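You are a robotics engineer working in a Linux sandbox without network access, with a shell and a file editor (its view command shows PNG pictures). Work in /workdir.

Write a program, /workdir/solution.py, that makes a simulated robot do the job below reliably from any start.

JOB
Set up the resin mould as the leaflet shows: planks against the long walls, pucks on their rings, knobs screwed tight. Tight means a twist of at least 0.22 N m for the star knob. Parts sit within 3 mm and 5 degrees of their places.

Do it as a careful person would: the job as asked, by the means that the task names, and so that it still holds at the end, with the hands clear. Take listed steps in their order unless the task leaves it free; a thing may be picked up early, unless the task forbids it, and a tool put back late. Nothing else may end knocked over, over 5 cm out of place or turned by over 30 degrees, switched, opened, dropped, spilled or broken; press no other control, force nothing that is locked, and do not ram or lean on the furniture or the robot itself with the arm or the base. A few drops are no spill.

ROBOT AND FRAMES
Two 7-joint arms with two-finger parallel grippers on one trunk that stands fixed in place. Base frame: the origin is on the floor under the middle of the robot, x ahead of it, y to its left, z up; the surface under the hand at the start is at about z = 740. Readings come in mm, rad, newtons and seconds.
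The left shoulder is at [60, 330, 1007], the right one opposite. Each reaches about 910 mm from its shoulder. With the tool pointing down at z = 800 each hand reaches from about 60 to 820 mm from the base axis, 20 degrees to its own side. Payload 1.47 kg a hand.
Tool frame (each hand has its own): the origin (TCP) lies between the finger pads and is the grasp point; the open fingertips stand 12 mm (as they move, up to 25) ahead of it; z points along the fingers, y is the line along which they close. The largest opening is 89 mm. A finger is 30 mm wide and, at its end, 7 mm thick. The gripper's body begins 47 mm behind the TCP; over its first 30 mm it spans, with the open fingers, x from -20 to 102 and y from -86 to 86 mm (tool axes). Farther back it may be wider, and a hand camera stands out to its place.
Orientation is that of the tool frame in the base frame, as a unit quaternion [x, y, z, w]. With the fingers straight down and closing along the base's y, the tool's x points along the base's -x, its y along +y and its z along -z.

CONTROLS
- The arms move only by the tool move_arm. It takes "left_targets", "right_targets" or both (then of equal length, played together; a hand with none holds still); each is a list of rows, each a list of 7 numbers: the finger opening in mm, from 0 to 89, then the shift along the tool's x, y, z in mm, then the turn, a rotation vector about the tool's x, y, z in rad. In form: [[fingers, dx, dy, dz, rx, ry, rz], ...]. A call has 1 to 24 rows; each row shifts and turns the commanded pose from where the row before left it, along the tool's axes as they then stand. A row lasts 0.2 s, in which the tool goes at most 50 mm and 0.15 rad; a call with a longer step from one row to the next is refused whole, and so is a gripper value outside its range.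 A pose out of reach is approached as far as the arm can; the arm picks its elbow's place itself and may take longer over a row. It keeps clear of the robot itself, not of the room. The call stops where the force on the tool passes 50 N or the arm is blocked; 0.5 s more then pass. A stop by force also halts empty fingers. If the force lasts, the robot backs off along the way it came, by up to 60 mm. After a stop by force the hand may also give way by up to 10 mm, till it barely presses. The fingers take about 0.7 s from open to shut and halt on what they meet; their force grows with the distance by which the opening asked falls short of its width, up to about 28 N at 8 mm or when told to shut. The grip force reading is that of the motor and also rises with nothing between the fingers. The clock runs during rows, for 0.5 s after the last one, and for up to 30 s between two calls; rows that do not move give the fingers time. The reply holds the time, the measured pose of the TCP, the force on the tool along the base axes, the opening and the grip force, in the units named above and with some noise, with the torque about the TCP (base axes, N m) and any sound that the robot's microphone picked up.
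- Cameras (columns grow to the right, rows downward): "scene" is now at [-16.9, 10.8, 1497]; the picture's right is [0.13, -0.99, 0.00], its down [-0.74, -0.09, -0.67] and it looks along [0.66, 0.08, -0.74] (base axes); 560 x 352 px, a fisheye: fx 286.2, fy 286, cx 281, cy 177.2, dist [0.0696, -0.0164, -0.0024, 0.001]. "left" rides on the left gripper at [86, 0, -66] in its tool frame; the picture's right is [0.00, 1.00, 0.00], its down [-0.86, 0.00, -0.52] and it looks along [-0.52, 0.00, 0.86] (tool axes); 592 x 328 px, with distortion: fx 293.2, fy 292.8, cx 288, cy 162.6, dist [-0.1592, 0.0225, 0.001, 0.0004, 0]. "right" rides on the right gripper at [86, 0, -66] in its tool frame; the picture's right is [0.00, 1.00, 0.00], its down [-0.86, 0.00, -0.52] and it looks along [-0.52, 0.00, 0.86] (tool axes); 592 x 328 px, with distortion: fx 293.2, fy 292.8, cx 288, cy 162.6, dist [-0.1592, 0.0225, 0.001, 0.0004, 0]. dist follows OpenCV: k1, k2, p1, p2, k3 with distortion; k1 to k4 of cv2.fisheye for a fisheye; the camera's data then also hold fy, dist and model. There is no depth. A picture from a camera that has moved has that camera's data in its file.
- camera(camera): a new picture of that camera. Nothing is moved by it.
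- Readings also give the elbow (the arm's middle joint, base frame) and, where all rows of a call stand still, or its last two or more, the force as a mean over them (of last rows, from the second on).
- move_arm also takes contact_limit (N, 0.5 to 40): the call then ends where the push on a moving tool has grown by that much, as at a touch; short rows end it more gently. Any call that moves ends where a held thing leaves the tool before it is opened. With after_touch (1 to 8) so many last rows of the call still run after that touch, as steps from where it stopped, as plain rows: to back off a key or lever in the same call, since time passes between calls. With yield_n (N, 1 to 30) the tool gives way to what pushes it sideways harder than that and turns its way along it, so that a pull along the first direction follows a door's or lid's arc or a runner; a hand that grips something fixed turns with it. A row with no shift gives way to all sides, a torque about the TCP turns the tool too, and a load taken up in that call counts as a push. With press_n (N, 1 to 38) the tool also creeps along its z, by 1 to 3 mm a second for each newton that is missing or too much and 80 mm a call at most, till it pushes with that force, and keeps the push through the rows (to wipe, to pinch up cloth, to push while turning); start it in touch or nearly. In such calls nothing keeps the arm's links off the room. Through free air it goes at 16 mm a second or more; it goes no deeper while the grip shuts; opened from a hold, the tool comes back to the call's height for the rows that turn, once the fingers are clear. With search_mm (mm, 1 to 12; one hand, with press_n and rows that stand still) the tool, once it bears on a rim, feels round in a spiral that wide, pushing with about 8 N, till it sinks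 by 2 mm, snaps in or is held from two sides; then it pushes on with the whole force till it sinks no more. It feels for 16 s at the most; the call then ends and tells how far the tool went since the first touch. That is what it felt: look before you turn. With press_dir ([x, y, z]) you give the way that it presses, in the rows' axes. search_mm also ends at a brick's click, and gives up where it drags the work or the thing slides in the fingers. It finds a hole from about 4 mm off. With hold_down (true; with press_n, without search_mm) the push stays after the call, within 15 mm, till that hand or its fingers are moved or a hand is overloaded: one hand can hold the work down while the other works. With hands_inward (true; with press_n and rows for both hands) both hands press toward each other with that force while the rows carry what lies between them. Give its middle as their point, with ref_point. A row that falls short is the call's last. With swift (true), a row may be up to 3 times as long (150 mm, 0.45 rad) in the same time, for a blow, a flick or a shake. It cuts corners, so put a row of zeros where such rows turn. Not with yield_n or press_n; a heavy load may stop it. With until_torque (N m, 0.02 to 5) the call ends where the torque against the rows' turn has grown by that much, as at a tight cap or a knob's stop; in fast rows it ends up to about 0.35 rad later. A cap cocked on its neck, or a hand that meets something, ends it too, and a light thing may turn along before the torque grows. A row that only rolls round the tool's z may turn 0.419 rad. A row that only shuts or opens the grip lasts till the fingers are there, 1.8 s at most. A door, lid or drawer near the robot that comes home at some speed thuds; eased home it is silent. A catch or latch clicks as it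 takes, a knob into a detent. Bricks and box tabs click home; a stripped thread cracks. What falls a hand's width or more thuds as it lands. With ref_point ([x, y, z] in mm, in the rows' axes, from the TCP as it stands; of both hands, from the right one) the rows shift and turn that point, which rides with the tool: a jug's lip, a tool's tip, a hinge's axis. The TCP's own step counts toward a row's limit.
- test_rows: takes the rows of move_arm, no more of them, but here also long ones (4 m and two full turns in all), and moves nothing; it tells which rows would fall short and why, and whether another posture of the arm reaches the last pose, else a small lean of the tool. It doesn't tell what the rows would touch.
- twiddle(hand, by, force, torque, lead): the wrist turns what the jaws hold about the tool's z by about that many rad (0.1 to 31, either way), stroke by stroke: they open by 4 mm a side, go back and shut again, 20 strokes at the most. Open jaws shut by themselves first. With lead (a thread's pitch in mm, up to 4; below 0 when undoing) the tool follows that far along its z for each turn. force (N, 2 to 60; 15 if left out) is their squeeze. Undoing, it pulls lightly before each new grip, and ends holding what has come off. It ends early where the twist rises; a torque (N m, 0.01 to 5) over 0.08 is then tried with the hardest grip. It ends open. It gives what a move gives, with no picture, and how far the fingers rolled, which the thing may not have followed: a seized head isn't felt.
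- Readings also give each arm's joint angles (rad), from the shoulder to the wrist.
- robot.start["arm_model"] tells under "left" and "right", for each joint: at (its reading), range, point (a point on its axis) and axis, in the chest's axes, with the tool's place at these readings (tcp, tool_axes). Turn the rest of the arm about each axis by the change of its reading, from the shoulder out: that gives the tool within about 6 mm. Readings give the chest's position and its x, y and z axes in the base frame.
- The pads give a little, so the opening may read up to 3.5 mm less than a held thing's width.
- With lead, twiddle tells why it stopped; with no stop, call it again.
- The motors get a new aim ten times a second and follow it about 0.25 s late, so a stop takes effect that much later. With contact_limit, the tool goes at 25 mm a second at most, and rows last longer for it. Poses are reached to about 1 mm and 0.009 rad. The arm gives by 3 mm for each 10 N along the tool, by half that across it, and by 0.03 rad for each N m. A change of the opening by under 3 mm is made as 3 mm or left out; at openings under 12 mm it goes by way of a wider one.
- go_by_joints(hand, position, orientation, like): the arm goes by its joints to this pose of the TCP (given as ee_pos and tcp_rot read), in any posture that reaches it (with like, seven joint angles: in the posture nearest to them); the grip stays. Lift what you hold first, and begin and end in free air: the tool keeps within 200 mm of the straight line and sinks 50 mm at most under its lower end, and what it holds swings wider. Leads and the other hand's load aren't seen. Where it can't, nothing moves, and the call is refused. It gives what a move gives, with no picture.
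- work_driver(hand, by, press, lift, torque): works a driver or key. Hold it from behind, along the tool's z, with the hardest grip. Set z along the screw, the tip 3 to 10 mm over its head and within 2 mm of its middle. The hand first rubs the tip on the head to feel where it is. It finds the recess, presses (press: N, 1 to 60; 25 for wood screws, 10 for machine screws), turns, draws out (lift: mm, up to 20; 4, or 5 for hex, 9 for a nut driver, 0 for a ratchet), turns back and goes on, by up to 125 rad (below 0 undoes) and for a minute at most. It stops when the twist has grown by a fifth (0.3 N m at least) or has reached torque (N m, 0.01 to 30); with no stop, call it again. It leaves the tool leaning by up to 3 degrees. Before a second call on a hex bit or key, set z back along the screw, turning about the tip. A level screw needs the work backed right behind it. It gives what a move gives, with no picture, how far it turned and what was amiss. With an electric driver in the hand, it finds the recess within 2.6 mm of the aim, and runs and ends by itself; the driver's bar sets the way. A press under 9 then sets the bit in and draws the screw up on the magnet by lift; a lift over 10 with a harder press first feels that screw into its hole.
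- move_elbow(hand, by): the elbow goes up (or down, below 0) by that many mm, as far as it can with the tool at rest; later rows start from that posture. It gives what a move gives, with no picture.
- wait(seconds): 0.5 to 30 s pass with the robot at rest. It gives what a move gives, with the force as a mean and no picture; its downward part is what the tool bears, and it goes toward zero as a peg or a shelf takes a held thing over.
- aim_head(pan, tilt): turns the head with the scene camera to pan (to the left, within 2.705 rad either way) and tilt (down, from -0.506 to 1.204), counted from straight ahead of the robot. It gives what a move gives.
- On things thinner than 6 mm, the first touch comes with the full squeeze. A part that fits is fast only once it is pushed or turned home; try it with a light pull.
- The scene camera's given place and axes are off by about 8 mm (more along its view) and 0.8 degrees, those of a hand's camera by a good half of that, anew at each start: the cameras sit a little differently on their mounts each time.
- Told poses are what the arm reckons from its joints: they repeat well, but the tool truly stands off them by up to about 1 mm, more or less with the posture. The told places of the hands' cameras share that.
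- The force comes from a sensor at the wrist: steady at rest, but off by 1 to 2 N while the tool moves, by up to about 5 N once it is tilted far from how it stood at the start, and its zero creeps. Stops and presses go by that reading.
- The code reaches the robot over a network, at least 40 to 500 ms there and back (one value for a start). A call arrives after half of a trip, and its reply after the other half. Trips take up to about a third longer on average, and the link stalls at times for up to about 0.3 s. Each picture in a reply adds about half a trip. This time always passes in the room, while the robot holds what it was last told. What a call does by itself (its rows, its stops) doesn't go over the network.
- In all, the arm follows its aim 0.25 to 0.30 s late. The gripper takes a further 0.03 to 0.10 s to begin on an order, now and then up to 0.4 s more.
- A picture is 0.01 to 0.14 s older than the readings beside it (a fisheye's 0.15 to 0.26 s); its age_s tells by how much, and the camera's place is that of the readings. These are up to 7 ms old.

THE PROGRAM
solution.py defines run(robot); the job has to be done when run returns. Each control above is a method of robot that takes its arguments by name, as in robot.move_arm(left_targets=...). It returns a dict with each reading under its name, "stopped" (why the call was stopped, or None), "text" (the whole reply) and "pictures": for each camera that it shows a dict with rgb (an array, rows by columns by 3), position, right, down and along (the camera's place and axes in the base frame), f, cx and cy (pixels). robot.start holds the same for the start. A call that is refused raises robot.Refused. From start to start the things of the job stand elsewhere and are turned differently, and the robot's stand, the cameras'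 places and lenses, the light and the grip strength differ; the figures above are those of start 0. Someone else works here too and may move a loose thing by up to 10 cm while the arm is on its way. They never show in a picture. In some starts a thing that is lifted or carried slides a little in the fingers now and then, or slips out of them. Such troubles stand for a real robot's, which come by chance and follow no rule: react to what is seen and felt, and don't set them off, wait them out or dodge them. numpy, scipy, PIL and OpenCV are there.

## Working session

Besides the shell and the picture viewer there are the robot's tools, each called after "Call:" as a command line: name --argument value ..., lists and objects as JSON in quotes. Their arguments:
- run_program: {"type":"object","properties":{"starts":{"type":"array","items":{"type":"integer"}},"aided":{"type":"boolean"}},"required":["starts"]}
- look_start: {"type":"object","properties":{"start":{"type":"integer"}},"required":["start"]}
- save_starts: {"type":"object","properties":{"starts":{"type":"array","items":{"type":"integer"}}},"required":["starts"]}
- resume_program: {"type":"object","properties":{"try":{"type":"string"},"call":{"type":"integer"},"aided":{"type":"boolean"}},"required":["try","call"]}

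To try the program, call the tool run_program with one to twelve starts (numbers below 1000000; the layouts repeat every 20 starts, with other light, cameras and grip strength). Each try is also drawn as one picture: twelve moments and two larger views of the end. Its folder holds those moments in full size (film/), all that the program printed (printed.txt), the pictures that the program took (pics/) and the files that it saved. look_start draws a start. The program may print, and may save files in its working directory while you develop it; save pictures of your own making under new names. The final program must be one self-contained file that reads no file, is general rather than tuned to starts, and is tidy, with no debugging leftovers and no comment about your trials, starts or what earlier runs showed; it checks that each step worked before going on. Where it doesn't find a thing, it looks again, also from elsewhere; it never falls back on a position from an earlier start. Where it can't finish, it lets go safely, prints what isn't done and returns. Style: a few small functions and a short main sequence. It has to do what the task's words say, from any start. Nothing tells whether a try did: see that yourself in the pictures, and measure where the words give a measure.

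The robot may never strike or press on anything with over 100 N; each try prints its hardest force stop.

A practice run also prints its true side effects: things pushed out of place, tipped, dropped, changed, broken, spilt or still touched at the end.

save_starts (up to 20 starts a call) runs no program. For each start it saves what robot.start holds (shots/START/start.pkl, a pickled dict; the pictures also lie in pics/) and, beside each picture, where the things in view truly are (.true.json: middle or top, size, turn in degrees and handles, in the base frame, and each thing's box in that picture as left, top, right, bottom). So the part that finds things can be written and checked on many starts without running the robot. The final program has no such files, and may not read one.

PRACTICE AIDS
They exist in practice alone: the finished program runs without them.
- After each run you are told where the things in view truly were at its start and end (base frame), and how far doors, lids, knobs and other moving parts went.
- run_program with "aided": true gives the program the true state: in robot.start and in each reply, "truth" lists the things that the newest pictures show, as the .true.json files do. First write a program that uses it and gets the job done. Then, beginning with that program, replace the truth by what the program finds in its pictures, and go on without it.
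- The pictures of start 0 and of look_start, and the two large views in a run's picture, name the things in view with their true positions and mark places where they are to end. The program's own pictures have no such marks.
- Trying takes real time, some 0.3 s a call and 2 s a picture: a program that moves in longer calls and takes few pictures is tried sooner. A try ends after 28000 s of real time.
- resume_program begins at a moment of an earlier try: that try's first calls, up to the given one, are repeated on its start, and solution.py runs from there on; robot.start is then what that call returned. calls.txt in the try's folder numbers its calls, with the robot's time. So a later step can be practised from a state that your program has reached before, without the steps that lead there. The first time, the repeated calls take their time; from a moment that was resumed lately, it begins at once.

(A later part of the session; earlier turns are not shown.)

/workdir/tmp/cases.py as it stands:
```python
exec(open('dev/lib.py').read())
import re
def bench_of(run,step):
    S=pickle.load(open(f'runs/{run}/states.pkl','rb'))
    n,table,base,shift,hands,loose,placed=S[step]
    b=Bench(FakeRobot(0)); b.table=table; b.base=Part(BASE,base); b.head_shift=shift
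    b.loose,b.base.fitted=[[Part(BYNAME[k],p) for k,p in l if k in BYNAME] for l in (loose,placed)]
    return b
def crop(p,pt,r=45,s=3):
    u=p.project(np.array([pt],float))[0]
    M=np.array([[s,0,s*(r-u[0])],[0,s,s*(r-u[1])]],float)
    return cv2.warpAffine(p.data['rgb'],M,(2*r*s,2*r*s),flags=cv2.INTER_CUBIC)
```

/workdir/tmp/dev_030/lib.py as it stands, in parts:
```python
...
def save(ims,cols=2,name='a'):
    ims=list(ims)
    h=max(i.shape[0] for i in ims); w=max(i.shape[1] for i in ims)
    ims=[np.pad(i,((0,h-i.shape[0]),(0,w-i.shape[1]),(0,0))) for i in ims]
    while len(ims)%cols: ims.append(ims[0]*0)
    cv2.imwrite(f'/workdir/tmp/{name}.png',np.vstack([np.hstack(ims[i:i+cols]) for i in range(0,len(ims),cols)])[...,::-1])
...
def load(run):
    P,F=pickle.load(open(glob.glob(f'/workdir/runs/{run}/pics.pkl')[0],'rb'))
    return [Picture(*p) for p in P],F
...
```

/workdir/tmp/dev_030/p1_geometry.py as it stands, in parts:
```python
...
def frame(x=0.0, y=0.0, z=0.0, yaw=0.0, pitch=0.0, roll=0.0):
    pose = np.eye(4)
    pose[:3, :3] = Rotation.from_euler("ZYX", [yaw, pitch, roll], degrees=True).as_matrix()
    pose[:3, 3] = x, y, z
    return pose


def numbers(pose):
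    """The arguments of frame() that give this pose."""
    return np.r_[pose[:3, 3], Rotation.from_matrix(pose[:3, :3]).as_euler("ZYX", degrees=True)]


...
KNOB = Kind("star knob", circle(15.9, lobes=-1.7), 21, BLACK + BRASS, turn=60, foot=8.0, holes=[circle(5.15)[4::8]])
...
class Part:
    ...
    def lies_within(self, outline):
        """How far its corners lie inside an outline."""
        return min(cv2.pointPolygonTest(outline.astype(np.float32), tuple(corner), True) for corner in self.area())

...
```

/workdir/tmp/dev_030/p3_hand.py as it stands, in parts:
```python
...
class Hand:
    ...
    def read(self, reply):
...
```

Call:
run_program --starts '[142,162,160,163,164,165,166,167,168,170,172,173]' --aided true

```text
start 142: the program ran to its end; ended at 1940 s after 1132 calls; force stops 0; side effects: none; picture: runs/032_start142/film.png
truly, at the start (base frame, mm): long mould wall middle [692.0, 262.0, 761.0], turned -6.0 degrees; short mould wall middle [717.0, -284.0, 761.0], turned 7.0 degrees; clamp bar middle [715.0, -162.0, 747.0], turned 1.0 degrees; long mould wall middle [712.0, 331.0, 761.0], turned -4.0 degrees; short mould wall middle [689.0, -411.0, 761.0], turned -38.0 degrees; clamp bar middle [652.0, -236.0, 747.0], turned 0.0 degrees; pale oak plank middle [736.0, 408.0, 750.0], turned -6.0 degrees; dark oak plank middle [770.0, 534.0, 750.0], turned -10.0 degrees; bow tie middle [497.0, -296.0, 748.0], turned -90.0 degrees; pressure puck middle [505.0, 232.0, 748.0], turned -112.0 degrees; pressure puck middle [521.0, 172.0, 748.0], turned -92.0 degrees; pressure puck middle [508.0, 118.0, 748.0], turned -92.0 degrees; pressure puck middle [493.0, 66.0, 748.0], turned 159.0 degrees; star knob middle [517.0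, -1.0, 750.0], turned -95.0 degrees; star knob middle [466.0, -85.0, 750.0], turned -77.0 degrees; star knob middle [514.0, -153.0, 750.0], turned -39.0 degrees
truly, at the end (base frame, mm): long mould wall middle [763.0, 49.0, 773.0], turned 84.0 degrees; short mould wall middle [702.0, 183.0, 773.0], turned -6.0 degrees; clamp bar middle [681.0, -9.0, 802.0], turned -6.0 degrees; long mould wall middle [612.0, 66.0, 773.0], turned -96.0 degrees; short mould wall middle [674.0, -68.0, 773.0], turned -6.0 degrees; clamp bar middle [696.0, 126.0, 802.0], turned -7.0 degrees; pale oak plank middle [645.0, 63.0, 768.0], turned -96.0 degrees; dark oak plank middle [731.0, 53.0, 768.0], turned 84.0 degrees; bow tie middle [689.0, 58.0, 778.0], turned -96.0 degrees; pressure puck middle [746.0, 120.0, 786.0], turned -22.0 degrees; pressure puck middle [646.0, 130.0, 786.0], turned -88.0 degrees; pressure puck middle [631.0, -3.0, 786.0], turned 164.0 degrees; star knob middle [799.0, 114.0, 819.0], turned -176.0 degrees; star knob middle [784.0, -21.0, 819.0], turned 25.0 degrees; star knob middle [576.0, 2.0, 819.0], turned -43.0 degrees; star knob middle [591.0, 137.0, 819.0], turned 121.0 degrees
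calls 1132 time 1939.6

start 162: the program ran to its end; ended at 2078 s after 1230 calls; force stops 0; side effects: none; picture: runs/032_start162/film.png
truly, at the start (base frame, mm): long mould wall middle [692.0, 262.0, 761.0], turned -6.0 degrees; short mould wall middle [717.0, -283.0, 761.0], turned 7.0 degrees; clamp bar middle [715.0, -161.0, 747.0], turned 1.0 degrees; long mould wall middle [712.0, 331.0, 761.0], turned -4.0 degrees; short mould wall middle [690.0, -411.0, 761.0], turned -38.0 degrees; clamp bar middle [652.0, -236.0, 747.0], turned 0.0 degrees; pale oak plank middle [736.0, 408.0, 750.0], turned -6.0 degrees; dark oak plank middle [770.0, 534.0, 750.0], turned -10.0 degrees; bow tie middle [497.0, -296.0, 748.0], turned -90.0 degrees; pressure puck middle [504.0, 233.0, 748.0], turned -112.0 degrees; pressure puck middle [521.0, 172.0, 748.0], turned -92.0 degrees; pressure puck middle [508.0, 119.0, 748.0], turned -92.0 degrees; pressure puck middle [493.0, 66.0, 748.0], turned 159.0 degrees; star knob middle [517.0, -1.0, 750.0], turned -95.0 degrees; star knob middle [466.0, -85.0, 750.0], turned -76.0 degrees; star knob middle [514.0, -153.0, 750.0], turned -39.0 degrees
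truly, at the end (base frame, mm): long mould wall middle [765.0, 47.0, 773.0], turned 83.0 degrees; short mould wall middle [704.0, 181.0, 773.0], turned -7.0 degrees; clamp bar middle [682.0, -11.0, 802.0], turned -7.0 degrees; long mould wall middle [613.0, 64.0, 773.0], turned -97.0 degrees; short mould wall middle [675.0, -70.0, 773.0], turned -7.0 degrees; clamp bar middle [698.0, 124.0, 802.0], turned 173.0 degrees; pale oak plank middle [647.0, 60.0, 768.0], turned -97.0 degrees; dark oak plank middle [733.0, 50.0, 768.0], turned 83.0 degrees; bow tie middle [689.0, 55.0, 778.0], turned -96.0 degrees; pressure puck middle [746.0, 117.0, 786.0], turned -23.0 degrees; pressure puck middle [648.0, 129.0, 786.0], turned -45.0 degrees; pressure puck middle [631.0, -6.0, 786.0], turned 162.0 degrees; star knob middle [801.0, 111.0, 819.0], turned 180.0 degrees; star knob middle [592.0, 136.0, 819.0], turned -87.0 degrees; star knob middle [785.0, -24.0, 819.0], turned -149.0 degrees; star knob middle [577.0, 0.0, 819.0], turned 110.0 degrees
6 the fingers met something on their way to the pale plank
13 the clamp bar slipped out
calls 1230 time 2077.6

start 160: the program ran to its end; ended at 1391 s after 764 calls; force stops 0; side effects: none; picture: runs/032_start160/film.png
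truly, at the start (base frame, mm): long mould wall middle [492.0, 212.0, 761.0], turned -6.0 degrees; short mould wall middle [484.0, -340.0, 761.0], turned -5.0 degrees; clamp bar middle [459.0, -201.0, 747.0], turned -6.0 degrees; long mould wall middle [457.0, 262.0, 761.0], turned 6.0 degrees; short mould wall middle [418.0, -451.0, 761.0], turned -101.0 degrees; clamp bar middle [452.0, -270.0, 747.0], turned -2.0 degrees; pale oak plank middle [605.0, 335.0, 750.0], turned 0.0 degrees; dark oak plank middle [440.0, 456.0, 750.0], turned -174.0 degrees; bow tie middle [563.0, -433.0, 748.0], turned 77.0 degrees; pressure puck middle [303.0, 200.0, 748.0], turned -90.0 degrees; pressure puck middle [295.0, 117.0, 748.0], turned 100.0 degrees; pressure puck middle [303.0, 64.0, 748.0], turned -99.0 degrees; pressure puck middle [296.0, 2.0, 748.0], turned -95.0 degrees; star knob middle [295.0, -64.0, 750.0], turned -96.0 degrees; star knob middle [276.0, -124.0, 750.0], turned -176.0 degrees; star knob middle [261.0, -195.0, 750.0], turned -56.0 degrees
truly, at the end (base frame, mm): long mould wall middle [566.0, -2.0, 773.0], turned 84.0 degrees; short mould wall middle [504.0, 131.0, 773.0], turned -6.0 degrees; clamp bar middle [483.0, -61.0, 802.0], turned -6.0 degrees; long mould wall middle [415.0, 14.0, 773.0], turned -96.0 degrees; short mould wall middle [478.0, -120.0, 773.0], turned -6.0 degrees; clamp bar middle [498.0, 75.0, 802.0], turned -6.0 degrees; pale oak plank middle [447.0, 11.0, 768.0], turned -96.0 degrees; dark oak plank middle [534.0, 1.0, 768.0], turned 84.0 degrees; bow tie middle [491.0, 6.0, 778.0], turned 84.0 degrees; pressure puck middle [448.0, 79.0, 786.0], turned -168.0 degrees; pressure puck middle [534.0, -66.0, 786.0],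 turned 25.0 degrees; pressure puck middle [547.0, 68.0, 786.0], turned -171.0 degrees; pressure puck middle [433.0, -56.0, 786.0], turned -150.0 degrees; star knob middle [602.0, 63.0, 819.0], turned -58.0 degrees; star knob middle [588.0, -72.0, 819.0], turned -138.0 degrees; star knob middle [393.0, 85.0, 819.0], turned -46.0 degrees
calls 764 time 1391.2

start 163: the program ran to its end; ended at 2191 s after 1019 calls; force stops 0; side effects: none; picture: runs/032_start163/film.png
truly, at the start (base frame, mm): long mould wall middle [642.0, 212.0, 761.0], turned -6.0 degrees; short mould wall middle [592.0, -344.0, 761.0], turned 0.0 degrees; clamp bar middle [604.0, -208.0, 747.0], turned 0.0 degrees; long mould wall middle [674.0, 301.0, 761.0], turned 2.0 degrees; short mould wall middle [635.0, -380.0, 761.0], turned -6.0 degrees; clamp bar middle [672.0, -259.0, 747.0], turned 3.0 degrees; pale oak plank middle [773.0, 355.0, 750.0], turned 1.0 degrees; dark oak plank middle [697.0, 453.0, 750.0], turned -177.0 degrees; bow tie middle [643.0, -450.0, 748.0], turned 12.0 degrees; pressure puck middle [470.0, 177.0, 748.0], turned -92.0 degrees; pressure puck middle [470.0, 130.0, 748.0], turned -93.0 degrees; pressure puck middle [406.0, 91.0, 748.0], turned -33.0 degrees; pressure puck middle [433.0, 34.0, 748.0], turned -159.0 degrees; star knob middle [448.0, -27.0, 750.0], turned 117.0 degrees; star knob middle [464.0, -94.0, 750.0], turned -73.0 degrees; star knob middle [433.0, -209.0, 750.0], turned -32.0 degrees
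truly, at the end (base frame, mm): long mould wall middle [713.0, -2.0, 773.0], turned 84.0 degrees; short mould wall middle [649.0, 131.0, 773.0], turned 174.0 degrees; clamp bar middle [644.0, 73.0, 801.0], turned 175.0 degrees; long mould wall middle [561.0, 13.0, 773.0], turned -96.0 degrees; short mould wall middle [625.0, -120.0, 773.0], turned -6.0 degrees; clamp bar middle [631.0, -61.0, 801.0], turned -6.0 degrees; pale oak plank middle [594.0, 10.0, 768.0], turned -96.0 degrees; dark oak plank middle [681.0, 1.0, 768.0], turned 84.0 degrees; bow tie middle [638.0, 6.0, 778.0], turned 84.0 degrees; pressure puck middle [580.0, -56.0, 786.0], turned -88.0 degrees; pressure puck middle [680.0, -65.0, 786.0], turned 153.0 degrees; star knob middle [526.0, -52.0, 819.0], turned 94.0 degrees; star knob middle [539.0, 84.0, 819.0], turned 162.0 degrees; star knob middle [735.0, -72.0, 819.0], turned 83.0 degrees; star knob middle [748.0, 63.0, 819.0], turned 175.0 degrees
calls 1019 time 2190.1

start 164: the program ran to its end; ended at 1420 s after 797 calls; force stops 0; side effects: none; picture: runs/032_start164/film.png
truly, at the start (base frame, mm): long mould wall middle [592.0, 162.0, 761.0], turned -6.0 degrees; short mould wall middle [551.0, -379.0, 761.0], turned 5.0 degrees; clamp bar middle [550.0, -254.0, 747.0], turned -4.0 degrees; long mould wall middle [637.0, 201.0, 761.0], turned 1.0 degrees; short mould wall middle [501.0, -529.0, 761.0], turned -16.0 degrees; clamp bar middle [559.0, -326.0, 747.0], turned 1.0 degrees; pale oak plank middle [541.0, 276.0, 750.0], turned -4.0 degrees; dark oak plank middle [610.0, 410.0, 750.0], turned -16.0 degrees; bow tie middle [408.0, -444.0, 748.0], turned -141.0 degrees; pressure puck middle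 [412.0, 137.0, 748.0], turned -76.0 degrees; pressure puck middle [411.0, 81.0, 748.0], turned -79.0 degrees; pressure puck middle [392.0, 7.0, 748.0], turned 161.0 degrees; pressure puck middle [388.0, -45.0, 748.0], turned 14.0 degrees; star knob middle [389.0, -106.0, 750.0], turned -93.0 degrees; star knob middle [359.0, -177.0, 750.0], turned -79.0 degrees; star knob middle [381.0, -276.0, 750.0], turned -58.0 degrees
truly, at the end (base frame, mm): long mould wall middle [512.0, -37.0, 773.0], turned -95.0 degrees; short mould wall middle [577.0, -169.0, 773.0], turned -5.0 degrees; clamp bar middle [583.0, -110.0, 802.0], turned -5.0 degrees; long mould wall middle [664.0, -50.0, 773.0], turned 85.0 degrees; short mould wall middle [600.0, 82.0, 773.0], turned 175.0 degrees; clamp bar middle [595.0, 25.0, 802.0], turned -5.0 degrees; pale oak plank middle [544.0, -40.0, 768.0], turned -95.0 degrees; dark oak plank middle [632.0, -48.0, 768.0], turned 85.0 degrees; bow tie middle [589.0, -43.0, 778.0], turned -95.0 degrees; pressure puck middle [531.0, -106.0, 786.0], turned -129.0 degrees; pressure puck middle [543.0, 29.0, 786.0], turned -22.0 degrees; pressure puck middle [644.0, 20.0, 786.0], turned -150.0 degrees; pressure puck middle [632.0, -115.0, 786.0], turned -28.0 degrees; star knob middle [686.0, -121.0, 819.0], turned -81.0 degrees; star knob middle [699.0, 15.0, 819.0], turned -60.0 degrees; star knob middle [477.0, -102.0, 819.0], turned -145.0 degrees
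calls 797 time 1419.7

start 165: the program ran to its end; ended at 1582 s after 842 calls; force stops 0; side effects: none; picture: runs/032_start165/film.png
truly, at the start (base frame, mm): long mould wall middle [545.0, 115.0, 761.0], turned 2.0 degrees; short mould wall middle [585.0, -474.0, 761.0], turned -8.0 degrees; clamp bar middle [525.0, -310.0, 747.0], turned 0.0 degrees; long mould wall middle [528.0, 162.0, 761.0], turned -1.0 degrees; short mould wall middle [577.0, -554.0, 761.0], turned 145.0 degrees; clamp bar middle [493.0, -366.0, 747.0], turned -2.0 degrees; pale oak plank middle [489.0, 227.0, 750.0], turned -5.0 degrees; dark oak plank middle [558.0, 380.0, 750.0], turned -14.0 degrees; bow tie middle [350.0, -474.0, 748.0], turned 165.0 degrees; pressure puck middle [351.0, 103.0, 748.0], turned -103.0 degrees; pressure puck middle [337.0, 39.0, 748.0], turned 18.0 degrees; pressure puck middle [369.0, -53.0, 748.0], turned 62.0 degrees; pressure puck middle [315.0, -121.0, 748.0], turned 34.0 degrees; star knob middle [373.0, -170.0, 750.0], turned -87.0 degrees; star knob middle [331.0, -233.0, 750.0], turned 99.0 degrees; star knob middle [352.0, -293.0, 750.0], turned -72.0 degrees
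truly, at the end (base frame, mm): long mould wall middle [616.0, -103.0, 773.0], turned 84.0 degrees; short mould wall middle [526.0, -220.0, 773.0], turned -6.0 degrees; clamp bar middle [533.0, -161.0, 802.0], turned -6.0 degrees; long mould wall middle [464.0, -86.0, 773.0], turned -96.0 degrees; short mould wall middle [554.0, 31.0, 773.0], turned 174.0 degrees; clamp bar middle [548.0, -26.0, 802.0], turned -6.0 degrees; pale oak plank middle [496.0, -89.0, 768.0], turned -96.0 degrees; dark oak plank middle [584.0, -99.0, 768.0], turned 84.0 degrees; bow tie middle [541.0, -95.0, 778.0], turned -96.0 degrees; pressure puck middle [582.0, -166.0, 786.0], turned -173.0 degrees; pressure puck middle [498.0, -21.0, 786.0], turned 101.0 degrees; pressure puck middle [482.0, -156.0, 786.0], turned 87.0 degrees; star knob middle [637.0, -173.0, 819.0], turned -86.0 degrees; star knob middle [443.0, -15.0, 819.0], turned 118.0 degrees; star knob middle [652.0, -38.0, 819.0], turned 116.0 degrees; star knob middle [428.0, -150.0, 819.0], turned 14.0 degrees
6 the fingers missed the pale plank
13 the clamp bar slipped out
13 the clamp bar slipped out
calls 842 time 1581.3

start 166: the program ran to its end; ended at 3099 s after 974 calls; force stops 0; side effects: none; picture: runs/032_start166/film.png
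truly, at the start (base frame, mm): long mould wall middle [523.0, 71.0, 761.0], turned -1.0 degrees; short mould wall middle [479.0, -512.0, 761.0], turned -1.0 degrees; clamp bar middle [464.0, -346.0, 747.0], turned 1.0 degrees; long mould wall middle [485.0, 139.0, 761.0], turned 2.0 degrees; short mould wall middle [408.0, -607.0, 761.0], turned -63.0 degrees; clamp bar middle [470.0, -409.0, 747.0], turned -4.0 degrees; pale oak plank middle [464.0, 195.0, 750.0], turned 2.0 degrees; dark oak plank middle [514.0, 309.0, 750.0], turned -13.0 degrees; bow tie middle [526.0, -621.0, 748.0], turned 110.0 degrees; pressure puck middle [296.0, 57.0, 748.0], turned -94.0 degrees; pressure puck middle [307.0, -35.0, 748.0], turned -91.0 degrees; pressure puck middle [317.0, -124.0, 748.0], turned -126.0 degrees; pressure puck middle [321.0, -237.0, 748.0], turned -84.0 degrees; star knob middle [261.0, -251.0, 750.0], turned -11.0 degrees; star knob middle [289.0, -326.0, 750.0], turned -151.0 degrees; star knob middle [275.0, -390.0, 750.0], turned -18.0 degrees
truly, at the end (base frame, mm): long mould wall middle [566.0, -153.0, 773.0], turned 84.0 degrees; short mould wall middle [478.0, -271.0, 773.0], turned -6.0 degrees; clamp bar middle [484.0, -213.0, 802.0], turned -6.0 degrees; long mould wall middle [414.0, -138.0, 773.0], turned -96.0 degrees; short mould wall middle [503.0, -20.0, 773.0], turned -6.0 degrees; clamp bar middle [498.0, -77.0, 802.0], turned -6.0 degrees; pale oak plank middle [446.0, -142.0, 768.0], turned -96.0 degrees; dark oak plank middle [534.0, -150.0, 768.0], turned 84.0 degrees; bow tie middle [490.0, -146.0, 778.0], turned 84.0 degrees; pressure puck middle [533.0, -218.0, 786.0], turned -163.0 degrees; pressure puck middle [547.0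, -82.0, 786.0], turned -36.0 degrees; pressure puck middle [447.0, -72.0, 786.0], turned -62.0 degrees; pressure puck middle [433.0, -208.0, 786.0], turned -79.0 degrees; star knob middle [601.0, -88.0, 819.0], turned -166.0 degrees; star knob middle [392.0, -67.0, 820.0], turned 74.0 degrees; star knob middle [587.0, -223.0, 819.0], turned -26.0 degrees
17 the tipped star knob is not where it was seen
17 the star knob on its side is not where it was seen
17 the star knob on its side is not where it was seen
17 the star knob on its side is not where it was seen
17 the star knob on its side is not where it was seen
17 the tilted star knob is not where it was seen
17 the tipped star knob is not where it was seen
17 the tipped star knob is not where it was seen
17 the star knob on its side is not where it was seen
17 the star knob on its side is not where it was seen
17 the star knob on its side is not where it was seen
17 the star knob on its side is not where it was seen
Stopped: the star knob on its side is not where it was seen. Not done: star knob, tightening the star knobs.
calls 974 time 3098.5

start 167: the program ran to its end; ended at 1527 s after 833 calls; force stops 0; side effects: none; picture: runs/032_start167/film.png
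truly, at the start (base frame, mm): long mould wall middle [492.0, 62.0, 761.0], turned -6.0 degrees; short mould wall middle [507.0, -473.0, 761.0], turned -13.0 degrees; clamp bar middle [443.0, -358.0, 747.0], turned 2.0 degrees; long mould wall middle [523.0, 122.0, 761.0], turned -4.0 degrees; short mould wall middle [447.0, -587.0, 761.0], turned 76.0 degrees; clamp bar middle [501.0, -404.0, 747.0], turned 0.0 degrees; pale oak plank middle [488.0, 185.0, 750.0], turned -1.0 degrees; dark oak plank middle [575.0, 325.0, 750.0], turned -168.0 degrees; bow tie middle [296.0, -496.0, 748.0], turned 52.0 degrees; pressure puck middle [314.0, 47.0, 748.0], turned -119.0 degrees; pressure puck middle [319.0, -89.0, 748.0], turned -102.0 degrees; pressure puck middle [318.0, -35.0, 748.0], turned 69.0 degrees; pressure puck middle [284.0, -140.0, 748.0], turned -115.0 degrees; star knob middle [277.0, -219.0, 750.0], turned -125.0 degrees; star knob middle [293.0, -286.0, 750.0], turned -76.0 degrees; star knob middle [281.0, -349.0, 750.0], turned -56.0 degrees
truly, at the end (base frame, mm): long mould wall middle [414.0, -136.0, 773.0], turned -96.0 degrees; short mould wall middle [503.0, -19.0, 773.0], turned -6.0 degrees; clamp bar middle [484.0, -211.0, 802.0], turned -6.0 degrees; long mould wall middle [566.0, -152.0, 773.0], turned 84.0 degrees; short mould wall middle [477.0, -270.0, 773.0], turned 174.0 degrees; clamp bar middle [497.0, -76.0, 802.0], turned -6.0 degrees; pale oak plank middle [446.0, -141.0, 768.0], turned -96.0 degrees; dark oak plank middle [534.0, -150.0, 768.0], turned 84.0 degrees; bow tie middle [491.0, -145.0, 778.0], turned 84.0 degrees; pressure puck middle [533.0, -217.0, 786.0], turned 179.0 degrees; pressure puck middle [446.0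, -71.0, 786.0], turned -62.0 degrees; pressure puck middle [547.0, -81.0, 786.0], turned 120.0 degrees; pressure puck middle [433.0, -207.0, 786.0], turned -62.0 degrees; star knob middle [393.0, -65.0, 819.0], turned -106.0 degrees; star knob middle [601.0, -87.0, 819.0], turned -8.0 degrees; star knob middle [378.0, -201.0, 819.0], turned -65.0 degrees
calls 833 time 1527.0

start 168: the program ran to its end; ended at 1543 s after 855 calls; force stops 0; side effects: none; picture: runs/032_start168/film.png
truly, at the start (base frame, mm): long mould wall middle [592.0, 162.0, 761.0], turned -6.0 degrees; short mould wall middle [643.0, -381.0, 761.0], turned 3.0 degrees; clamp bar middle [542.0, -249.0, 747.0], turned 1.0 degrees; long mould wall middle [597.0, 212.0, 761.0], turned -6.0 degrees; short mould wall middle [569.0, -491.0, 761.0], turned 89.0 degrees; clamp bar middle [609.0, -322.0, 747.0], turned -8.0 degrees; pale oak plank middle [640.0, 285.0, 750.0], turned -2.0 degrees; dark oak plank middle [612.0, 414.0, 750.0], turned 160.0 degrees; bow tie middle [451.0, -427.0, 748.0], turned 89.0 degrees; pressure puck middle [417.0, 163.0, 748.0], turned -80.0 degrees; pressure puck middle [396.0, 82.0, 748.0], turned -79.0 degrees; pressure puck middle [409.0, 20.0, 748.0], turned -111.0 degrees; pressure puck middle [415.0, -77.0, 748.0], turned -101.0 degrees; star knob middle [350.0, -88.0, 750.0], turned 82.0 degrees; star knob middle [416.0, -132.0, 750.0], turned -112.0 degrees; star knob middle [377.0, -218.0, 750.0], turned -35.0 degrees
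truly, at the end (base frame, mm): long mould wall middle [659.0, -55.0, 773.0], turned 83.0 degrees; short mould wall middle [569.0, -171.0, 773.0], turned -7.0 degrees; clamp bar middle [576.0, -113.0, 802.0], turned -7.0 degrees; long mould wall middle [508.0, -37.0, 773.0], turned -97.0 degrees; short mould wall middle [599.0, 79.0, 773.0], turned 173.0 degrees; clamp bar middle [593.0, 22.0, 802.0], turned -7.0 degrees; pale oak plank middle [540.0, -41.0, 768.0], turned -97.0 degrees; dark oak plank middle [627.0, -51.0, 768.0], turned 83.0 degrees; bow tie middle [584.0, -46.0, 778.0], turned 83.0 degrees; pressure puck middle [526.0, -107.0, 786.0], turned -134.0 degrees; pressure puck middle [641.0, 15.0, 786.0], turned -79.0 degrees; pressure puck middle [541.0, 27.0, 786.0], turned -41.0 degrees; star knob middle [487.0, 34.0, 819.0], turned 93.0 degrees; star knob middle [696.0, 9.0, 819.0], turned -121.0 degrees; star knob middle [471.0, -101.0, 819.0], turned -47.0 degrees; star knob middle [680.0, -126.0, 819.0], turned -23.0 degrees
3 the short wall slipped out
6 the pale plank slipped out
calls 855 time 1542.9

start 170: the program ran to its end; ended at 1453 s after 783 calls; force stops 0; side effects: none; picture: runs/032_start170/film.png
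truly, at the start (base frame, mm): long mould wall middle [542.0, 162.0, 761.0], turned -6.0 degrees; short mould wall middle [584.0, -417.0, 761.0], turned -15.0 degrees; clamp bar middle [499.0, -253.0, 747.0], turned 1.0 degrees; long mould wall middle [508.0, 220.0, 761.0], turned 0.0 degrees; short mould wall middle [382.0, -470.0, 761.0], turned 95.0 degrees; clamp bar middle [486.0, -321.0, 747.0], turned -4.0 degrees; pale oak plank middle [586.0, 282.0, 750.0], turned 5.0 degrees; dark oak plank middle [637.0, 376.0, 750.0], turned -2.0 degrees; bow tie middle [551.0, -501.0, 748.0], turned 109.0 degrees; pressure puck middle [360.0, 170.0, 748.0], turned -88.0 degrees; pressure puck middle [356.0, 81.0, 748.0], turned 54.0 degrees; pressure puck middle [335.0, 10.0, 748.0], turned 98.0 degrees; pressure puck middle [341.0, -44.0, 748.0], turned 11.0 degrees; star knob middle [311.0, -110.0, 750.0], turned 132.0 degrees; star knob middle [362.0, -183.0, 750.0], turned -78.0 degrees; star knob middle [311.0, -259.0, 750.0], turned 98.0 degrees
truly, at the end (base frame, mm): long mould wall middle [615.0, -52.0, 773.0], turned 84.0 degrees; short mould wall middle [552.0, 82.0, 773.0], turned -6.0 degrees; clamp bar middle [533.0, -111.0, 802.0], turned -6.0 degrees; long mould wall middle [464.0, -37.0, 773.0], turned -96.0 degrees; short mould wall middle [527.0, -170.0, 773.0], turned 174.0 degrees; clamp bar middle [547.0, 25.0, 802.0], turned -6.0 degrees; pale oak plank middle [496.0, -39.0, 768.0], turned -96.0 degrees; dark oak plank middle [583.0, -49.0, 768.0], turned 84.0 degrees; bow tie middle [540.0, -44.0, 778.0], turned 84.0 degrees; pressure puck middle [482.0, -106.0, 786.0], turned -156.0 degrees; pressure puck middle [496.0, 29.0, 786.0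], turned -2.0 degrees; pressure puck middle [582.0, -116.0, 786.0], turned 37.0 degrees; pressure puck middle [596.0, 19.0, 786.0], turned 65.0 degrees; star knob middle [651.0, 13.0, 819.0], turned -178.0 degrees; star knob middle [637.0, -122.0, 819.0], turned 39.0 degrees; star knob middle [442.0, 34.0, 819.0], turned 135.0 degrees
6 the fingers missed the pale plank
calls 783 time 1453.2

start 172: the program ran to its end; ended at 1998 s after 982 calls; force stops 0; side effects: none; picture: runs/032_start172/film.png
truly, at the start (base frame, mm): long mould wall middle [492.0, 62.0, 761.0], turned -6.0 degrees; short mould wall middle [445.0, -486.0, 761.0], turned -13.0 degrees; clamp bar middle [482.0, -358.0, 747.0], turned -2.0 degrees; long mould wall middle [602.0, 107.0, 761.0], turned 0.0 degrees; short mould wall middle [308.0, -561.0, 761.0], turned 12.0 degrees; clamp bar middle [494.0, -426.0, 747.0], turned -1.0 degrees; pale oak plank middle [469.0, 183.0, 750.0], turned 175.0 degrees; dark oak plank middle [442.0, 330.0, 750.0], turned -36.0 degrees; bow tie middle [577.0, -586.0, 748.0], turned -30.0 degrees; pressure puck middle [316.0, 98.0, 748.0], turned 104.0 degrees; pressure puck middle [309.0, 8.0, 748.0], turned -110.0 degrees; pressure puck middle [314.0, -54.0, 748.0], turned -76.0 degrees; pressure puck middle [271.0, -111.0, 748.0], turned -105.0 degrees; star knob middle [298.0, -215.0, 750.0], turned -125.0 degrees; star knob middle [262.0, -287.0, 750.0], turned -87.0 degrees; star knob middle [304.0, -396.0, 750.0], turned -30.0 degrees
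truly, at the end (base frame, mm): long mould wall middle [565.0, -150.0, 773.0], turned 84.0 degrees; short mould wall middle [502.0, -16.0, 773.0], turned -6.0 degrees; clamp bar middle [481.0, -208.0, 802.0], turned -6.0 degrees; long mould wall middle [413.0, -133.0, 773.0], turned -96.0 degrees; short mould wall middle [475.0, -267.0, 773.0], turned -6.0 degrees; clamp bar middle [496.0, -73.0, 802.0], turned -6.0 degrees; pale oak plank middle [445.0, -136.0, 768.0], turned -96.0 degrees; dark oak plank middle [533.0, -146.0, 768.0], turned 84.0 degrees; bow tie middle [490.0, -141.0, 778.0], turned -96.0 degrees; pressure puck middle [531.0, -214.0, 786.0], turned 33.0 degrees; pressure puck middle [430.0, -203.0, 786.0], turned -171.0 degrees; pressure puck middle [546.0, -79.0, 786.0], turned -24.0 degrees; pressure puck middle [446.0, -68.0, 786.0], turned -47.0 degrees; star knob middle [586.0, -221.0, 819.0], turned 98.0 degrees; star knob middle [392.0, -62.0, 819.0], turned -46.0 degrees; star knob middle [377.0, -197.0, 819.0], turned -7.0 degrees
14 the star knob doesn't go in
17 the star knob slipped out
17 the fingers missed the tipped star knob
17 the fingers missed the tipped star knob
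17 the fingers missed the tipped star knob
calls 982 time 1998.3

start 173: the program ran to its end; ended at 1468 s after 807 calls; force stops 0; side effects: none; picture: runs/032_start173/film.png
truly, at the start (base frame, mm): long mould wall middle [694.0, 158.0, 761.0], turned 2.0 degrees; short mould wall middle [643.0, -421.0, 761.0], turned 22.0 degrees; clamp bar middle [576.0, -255.0, 747.0], turned -5.0 degrees; long mould wall middle [571.0, 211.0, 761.0], turned 3.0 degrees; short mould wall middle [473.0, -524.0, 761.0], turned -59.0 degrees; clamp bar middle [622.0, -318.0, 747.0], turned 180.0 degrees; pale oak plank middle [604.0, 279.0, 750.0], turned -6.0 degrees; dark oak plank middle [583.0, 367.0, 750.0], turned 177.0 degrees; bow tie middle [367.0, -455.0, 748.0], turned 61.0 degrees; pressure puck middle [410.0, 155.0, 748.0], turned -54.0 degrees; pressure puck middle [422.0, -54.0, 748.0], turned -74.0 degrees; pressure puck middle [419.0, 37.0, 748.0], turned -140.0 degrees; pressure puck middle [370.0, -45.0, 748.0], turned 0.0 degrees; star knob middle [407.0, -118.0, 750.0], turned -76.0 degrees; star knob middle [383.0, -181.0, 750.0], turned -65.0 degrees; star knob middle [402.0, -256.0, 750.0], turned -95.0 degrees
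truly, at the end (base frame, mm): long mould wall middle [511.0, -36.0, 773.0], turned -96.0 degrees; short mould wall middle [600.0, 82.0, 773.0], turned -6.0 degrees; clamp bar middle [595.0, 25.0, 802.0], turned -6.0 degrees; long mould wall middle [663.0, -51.0, 773.0], turned 84.0 degrees; short mould wall middle [576.0, -169.0, 773.0], turned -6.0 degrees; clamp bar middle [581.0, -110.0, 802.0], turned 174.0 degrees; pale oak plank middle [544.0, -39.0, 768.0], turned -96.0 degrees; dark oak plank middle [631.0, -48.0, 768.0], turned 84.0 degrees; bow tie middle [588.0, -43.0, 778.0], turned 84.0 degrees; pressure puck middle [529.0, -106.0, 786.0], turned -111.0 degrees; pressure puck middle [630.0, -115.0, 786.0], turned -89.0 degrees; pressure puck middle [643.0, 19.0, 786.0], turned -102.0 degrees; pressure puck middle [544.0, 29.0, 786.0], turned 52.0 degrees; star knob middle [685.0, -121.0, 819.0], turned -83.0 degrees; star knob middle [698.0, 14.0, 819.0], turned -4.0 degrees; star knob middle [476.0, -101.0, 819.0], turned 35.0 degrees
calls 807 time 1468.1
```

```bash
cd /workdir; python3 dev/ev.py 032; grep -n "STEP\|TROUBLE\|TRUE\|^DO" runs/032_start166/log.txt | cut -c1-170 | sed -n 1,70p
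```

```text
032_start142 n=16 base 688,58,-6.3 press(-50,-68):[0.4,1.4,-0.5]
032_start160 n=16 base 491,6,-5.9 
032_start162 n=16 base 689,56,-6.6 pale(-44,0):[1.8,-0.5,0.0]
032_start163 n=15 base 637,6,-5.5 clamp(0,-68):[0.5,1.1,-1.0] press(50,-68):[-0.4,1.9,-0.5]
032_start164 n=16 base 588,-44,-5.2 clamp(0,-68):[0.9,1.4,0.0] press(-50,68):[-1.5,0.2,-0.5]
032_start165 n=16 base 540,-94,-6.3 
032_start166 n=14 base 490,-145,-5.7 star(-105,-68):[-111.5,-290.9,-69.5]
032_start167 n=16 base 490,-144,-6.0 pale(-44,0):[0.0,-1.5,0.0]
032_start168 n=16 base 584,-46,-6.8 
032_start170 n=16 base 540,-44,-5.7 clamp(0,68):[0.5,1.6,0.0]
032_start172 n=16 base 489,-141,-6.3 press(-50,-68):[-1.7,0.3,-0.5]
032_start173 n=16 base 587,-43,-5.5 press(-50,-68):[-2.0,0.1,-0.5]
39:STEP 1 long wall [76.  0.] call 52 base [ 490.1 -144.    -6. ]
67:STEP 2 long wall [-76.   0.] call 79 base [ 490.3 -143.6   -6. ]
69:TRUE long mould wall [566.0, -151.0, 773.0] 84.0 tilt 0 rel [76.  1. 33.]
98:STEP 3 short wall [  0. 126.] call 108 base [ 489.6 -144.7   -5.9]
100:TRUE long mould wall [415.0, -137.0, 773.0] -96.0 tilt 0 rel [-75.  -0.  33.]
130:STEP 4 short wall [   0. -126.] call 137 base [ 490.6 -145.2   -5.9]
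132:TRUE short mould wall [504.0, -19.0, 773.0] -6.0 tilt 0 rel [  0. 127.  33.]
161:STEP 5 dark plank [44.  0.] call 166 base [ 490.5 -145.    -5.8]
163:TRUE short mould wall [479.0, -270.0, 773.0] -6.0 tilt 0 rel [   1. -126.   33.]
198:STEP 6 pale plank [-44.   0.] call 201 base [ 491.1 -144.9   -5.7]
200:TRUE dark oak plank [534.0, -150.0, 768.0] 84.0 tilt 0 rel [43. -1. 28.]
236:STEP 7 bow tie [0. 0.] call 238 base [ 491.5 -145.3   -5.6]
238:TRUE pale oak plank [447.0, -141.0, 768.0] -96.0 tilt 0 rel [-45.   0.  28.]
267:STEP 8 puck [50. 68.] call 268 base [ 490.5 -147.    -5.7]
269:TRUE bow tie [491.0, -146.0, 778.0] 84.0 tilt 0 rel [ 0.  1. 38.]
291:STEP 9 puck [ 50. -68.] call 291 base [ 491.5 -145.3   -5.6]
293:TRUE pressure puck [547.0, -83.0, 786.0] -36.0 tilt 0 rel [49. 67. 46.]
315:STEP 10 puck [-50.  68.] call 314 base [ 490.1 -146.1   -5.8]
317:TRUE pressure puck [533.0, -218.0, 786.0] -163.0 tilt 0 rel [ 50. -67.  46.]
339:STEP 11 puck [-50. -68.] call 338 base [ 490.7 -144.6   -5.6]
341:TRUE pressure puck [447.0, -72.0, 786.0] -62.0 tilt 0 rel [-51.  68.  46.]
365:STEP 12 clamp bar [ 0. 68.] call 363 base [ 490.5 -145.1   -5.7]
367:TRUE pressure puck [433.0, -209.0, 786.0] -79.0 tilt 0 rel [-51. -69.  46.]
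396:STEP 13 clamp bar [  0. -68.] call 392 base [ 490.4 -146.    -5.9]
398:TRUE clamp bar [498.0, -77.0, 802.0] -6.0 tilt 0 rel [ 1. 69. 62.]
427:STEP 14 star knob [105.  68.] call 420 base [ 490.5 -145.6   -5.8]
429:TRUE clamp bar [485.0, -213.0, 802.0] -6.0 tilt 0 rel [  1. -68.  62.]
503:STEP 15 star knob [105. -68.] call 484 base [ 491.7 -145.1   -5.4]
505:TRUE star knob [602.0, -88.0, 819.0] -166.0 tilt 0 rel [104.  67.  79.]
506:TRUE star knob [239.0, -481.0, 750.0] -169.0 tilt 0 rel [-220. -358.   10.]
580:STEP 16 star knob [-105.   68.] call 552 base [ 489.4 -145.8   -5.9]
582:TRUE star knob [588.0, -223.0, 819.0] -26.0 tilt 0 rel [106. -67.  79.]
653:STEP 17 star knob [-105.  -68.] call 615 base [ 490.8 -144.9   -5.5]
655:TRUE star knob [392.0, -67.0, 820.0] 74.0 tilt 0 rel [-106.   68.   80.]
656:DO search
823:TROUBLE the tipped star knob is not where it was seen
824:DO recover
829:STEP 17 star knob [-105.  -68.] call 647 base [ 489.2 -145.7   -5.7]
830:DO search
1060:TROUBLE the star knob on its side is not where it was seen
1061:DO recover
1066:STEP 17 star knob [-105.  -68.] call 682 base [ 488.6 -145.9   -5.8]
1067:DO search
1143:TROUBLE the star knob on its side is not where it was seen
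1144:DO recover
1149:STEP 17 star knob [-105.  -68.] call 705 base [ 488.4 -145.9   -5.9]
1150:DO search
1226:TROUBLE the star knob on its side is not where it was seen
1227:DO recover
1232:STEP 17 star knob [-105.  -68.] call 729 base [ 488.4 -145.9   -5.9]
1233:DO search
1309:TROUBLE the star knob on its side is not where it was seen
1310:DO recover
1315:STEP 17 star knob [-105.  -68.] call 753 base [ 488.4 -145.9   -5.9]
1316:DO search
1387:TROUBLE the tilted star knob is not where it was seen
1388:DO recover
1392:TRUE flat wax tin [633.0, 741.0, 750.0] -96.0 tilt 0 rel [ 53. 897.  10.]
1394:STEP 17 star knob [-105.  -68.] call 775 base [ 488.4 -145.9   -5.9]
1395:DO search
1628:TROUBLE the tipped star knob is not where it was seen
1629:DO recover
1634:STEP 17 star knob [-105.  -68.] call 814 base [ 488.4 -145.9   -5.9]
1635:DO search
1802:TROUBLE the tipped star knob is not where it was seen
1803:DO recover
1808:STEP 17 star knob [-105.  -68.] call 844 base [ 488.4 -145.9   -5.9]
1809:DO search
2038:TROUBLE the star knob on its side is not where it was seen
2039:DO recover
```

View /workdir/runs/032_start166/film.png

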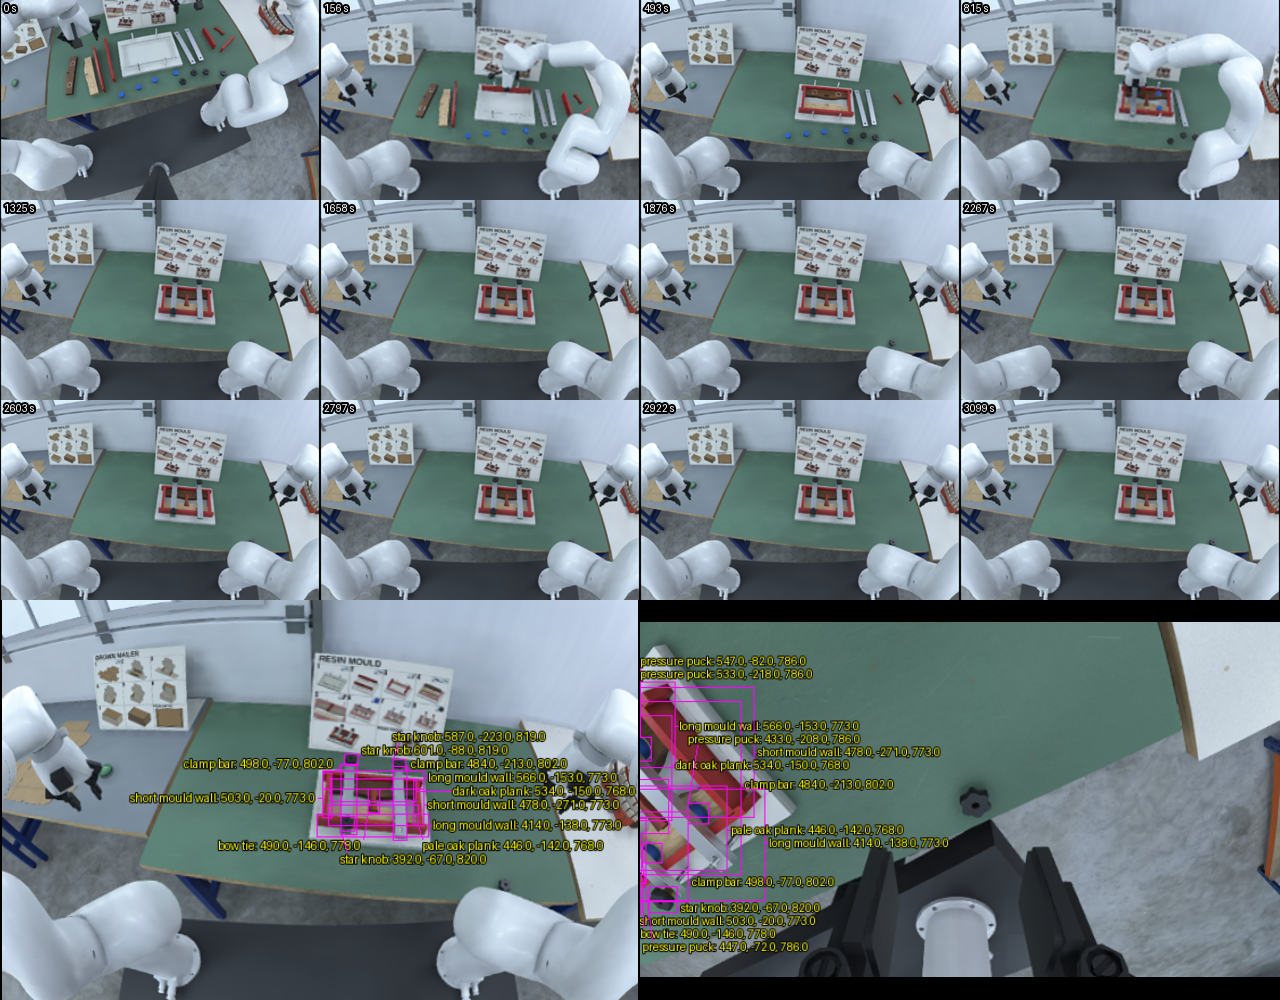

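```bash
cd /workdir; cat > tmp/t2.py <<'E'
exec(open('tmp/cases.py').read())
run='032_start166'
S=pickle.load(open(f'runs/{run}/states.pkl','rb'))
for st in (1,2,14,15,16,17):
    print(st,[numbers(p)[:2].round() for k,p in S[st][5] if 'knob' in k])
print(S[1][1])
P,F=load(run)
sc=[i for i,p in enumerate(P) if p.hand is None]
print(sc)
b=bench_of(run,17)
print(Part(KNOB,frame(239,-481,740)).lies_within(b.table))
ims=[crop(P[i],(239,-481,750),30,4) for i in (sc[0],sc[1],sc[2],sc[14],sc[17],sc[18])]
save(ims,6)
E
python3 tmp/t2.py; sed -n 656,830p runs/032_start166/log.txt | grep -v "^   refine.* 0\.[0-4][0-9]*$" | grep -v "^   refine.* -0\.[0-9]*$" | cut -c1-150 | head -50; ls runs | grep -E "start(6|26|46|66|86)$"
```

```text
1 [array([ 289., -325.]), array([ 259., -253.]), array([ 274., -391.])]
2 [array([ 289., -325.]), array([ 259., -253.]), array([ 274., -388.])]
14 [array([ 288., -325.]), array([ 259., -253.]), array([ 274., -388.])]
15 [array([ 274., -391.]), array([ 290., -326.])]
16 [array([ 289., -325.])]
17 []
[[1005.  425.]
 [ 990.  430.]
 [ 790.  450.]
 [ 675.  460.]
 [ 325.  490.]
 [ 310.  490.]
 [ 305.  485.]
 [ 300.  475.]
 [ 295.  450.]
 [ 290.  410.]
 [ 210. -340.]
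 [ 175. -675.]
 [ 175. -715.]
 [ 180. -720.]
 [ 200. -725.]
 [ 235. -730.]
 [ 700. -795.]
 [ 845. -805.]
 [ 870. -805.]
 [ 875. -800.]
 [ 995.  280.]
 [1005.  410.]]
[0, 13, 14, 19, 24, 29, 34, 39, 44, 49, 54, 59, 64, 69, 74, 79, 84, 89, 94, 101, 102, 111, 112, 117, 118, 123, 124, 129, 130, 135, 136, 145, 146, 153, 154, 163, 164, 173, 174, 179, 180, 189]
25.95102351149023
DO search
  621 l 23 [-104.4   73.4  221.5 -124.7    0.     0. ] err [ 0.6 -1.2  1.8 -0.2 -0.3  0. ] F [ 0.2 -0.5  0.4] T [8. 9. 0.] w 53.2  
  624 l 24 [ -4.9 207.2 221.5  55.3  -0.   -0. ] err [ 0.3  0.3  0.4  0.2 -0.1 -0. ] F [-0.1 -0.3  0.7] T [4. 5. 0.] w 53.2  
   refine 96 star knob [-230.1   13.4   18.     7.1] moved [11.1  6.6  1.5] 0.56
   refine 96 star knob [-228.6    1.2   -2.2   25.7  -39.6  -13. ] moved [11.5 -5.6 20.2] 0.66
   refine 96 tipped star knob [-240.9    6.1   18.    50.7] moved [  0.6   0.1 -74.8] 0.58
   refine 96 tilted star knob [-228.7    6.9   18.  -174.8] moved [ -5.9 -10.4  59.6] 0.65
   refine 96 star knob on its side [-243.1    9.1   18.  -150.1] moved [ 4.3  0.2 84.4] 0.59
   refine 96 star knob [-222.8   25.4   38.    67. ] moved [ 1.6  3.6 31.5] 0.55
   refine 96 star knob [-212.3   21.2   13.6   20.   -40.4   -9.6] moved [  7.7  -5.9 -15.5] 0.67
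   refine 96 tipped star knob [-208.   -23.1   38.   178.9] moved [  3.8  17.5 -96.7] 0.66
   refine 96 tipped star knob [-220.4   24.7   38.    50.6] moved [ 13.4  -1.3 -14.9] 0.59
   refine 96 tilted star knob [-207.8  -25.6   38.   175.8] moved [  6.4  17.5 -99.8] 0.61
   refine 96 tilted star knob [-221.    28.3   38.     7.5] moved [ 16.4   0.7 -58.1] 0.58
   refine 96 star knob on its side [-223.6   21.1   38.    49.2] moved [  8.8   0.1 -16.4] 0.54
   refine 96 upturned star knob [-228.6   26.9   38.    35.1] moved [-2.3  8.2 -0.5] 0.55
   refine 96 star knob [-210.4   14.2   26.2   31.2  -10.1  -18.1] moved [ 5.7 12.4 -4.3] 0.53
   refine 96 tipped star knob [-192.4   -0.8   53.   179.3] moved [  3.1  15.2 -96.2] 0.66
   refine 96 tilted star knob [-192.1   -3.1   53.   175.9] moved [  5.4  15.4 -99.6] 0.59
   refine 96 star knob on its side [-208.1   35.4   53.    49.8] moved [ -2.4   3.1 134.3] 0.56
  way left cost 2.5 grasp [  3.6  -0.   35.7 180.  -10.    0. ] goal [-200.    11.     1.8   90.   -41.     0. ] slack 38 79 45.5 True
  627 l 9 [-227.8  -43.2  132.7    5.2  -10.     0. ] err [-0.4  0.1 -0.6  0.   0.   0.1] F [ 0.1 -0.2  0.8] T [ 2. 11.  0.] w 45.2  
  630 l 2 [-232.3    6.6  132.7    5.2  -10.     0. ] err [ 0.1  0.1  0.3  0.2  0.1 -0.2] F [-0.3 -0.3  0.7] T [6. 4. 3.] w 45.2  
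   refine 98 tilted star knob [-262.1   25.5   -0.   140.8] moved [ -9.6   1.8 -29.7] 0.51
   refine 98 star knob on its side [-259.4   19.6   -0.    -6.5] moved [ -13.3    7.1 -177. ] 0.51
   refine 98 star knob [-273.4  -64.9   18.    58.4] moved [ 2.7 -7.   7.8] 0.5
   refine 98 star knob [-273.   -61.8   24.    63.    -2.6    6.5] moved [ 5.3 -5.4 12.4] 0.57
   refine 98 star knob [-287.1   76.5   18.    16. ] moved [ 12.1   3.3 -19.5] 0.5
   refine 98 tipped star knob [-287.6  -67.8   18.  -174.1] moved [  4.6  -5.6 -89.6] 0.63
   refine 98 tilted star knob [-277.   -59.5   18.  -147. ] moved [ -2.6   5.8 -62.5] 0.53
   refine 98 star knob on its side [-276.5  -60.5   18.     6. ] moved [-1.5  6.2 90.4] 0.51
   refine 98 star knob [-261.   -64.7   38.    61.1] moved [ 2.2 -8.  10.5] 0.59
   refine 98 star knob [-264.4  -64.5   33.6   64.9   -0.3    0.9] moved [ 0.1 -5.2 14.3] 0.59
   refine 98 star knob [-273.9   64.6   38.    10. ] moved [ 6.9 -2.2  4.4] 0.53
   refine 98 star knob [-277.9   66.8   33.5   13.1    2.6   -3.7] moved [3.1 0.4 7.6] 0.56
   refine 98 tipped star knob [-271.4  -62.6   38.  -174. ] moved [ 2.6  1.7 15.5] 0.73
   refine 98 tipped star knob [-284.    63.3   38.  -174.3] moved [  3.9   1.5 -14.8] 0.59
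   refine 98 tilted star knob [-264.4  -58.2   38.   159.1] moved [ -3.6  -3.7 -11.5] 0.58
   refine 98 star knob on its side [-266.9  -62.6   38.  -151.4] moved [-1.8  1.  38.1] 0.54
   refine 98 star knob [-250.   -68.7   53.    55.7] moved [  4.9 -11.   20.1] 0.58
   refine 98 star knob [-249.5  -58.    51.9   34.1   -0.     1.4] moved [11.6 -2.7 -1.4] 0.51
   refine 98 tipped star knob [-258.9  -62.7   53.  -173.8] moved [-0.6 -1.4 75.7] 0.83
   refine 98 tipped star knob [-271.6   63.8   53.  -174.9] moved [  4.7   2.4 -75.4] 0.75
   refine 98 tilted star knob [-253.3  -60.    53.   166. ] moved [-0.1 -7.5 55.5] 0.62
   refine 98 star knob on its side [-258.2  -59.5   53.  -142.8] moved [  2.1  -3.2 106.7] 0.54
   refine 98 tipped star knob [-245.8  -60.4   69.  -173.9] moved [-3.   0.5 15.6] 0.82
   refine 98 tilted star knob [-241.4  -59.    69.   173.5] moved [-7.1 -1.6  3. ] 0.6
   refine 98 star knob on its side [-247.9  -54.2   69.  -152.1] moved [ 0.1 -5.3 37.3] 0.57
  way left cost 2.2 grasp [  3.6  -0.   35.5 180.  -10.    0. ] goal [-193.8   10.7    3.8   60.   -49.    -0. ] slack 51 104 47.5 True
  633 l 4 [-286.1 -117.9  132.5    5.9  -10.     0. ] err [13.3 32.7  0.3 -0.7 -0.4  0. ] F [-0.2 -0.4  0.8] T [5. 5. 1.] w 47.9  [ 0.9  0.4  0.5  1.9
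008_start6
025_start46
029_start66
030_start86
```

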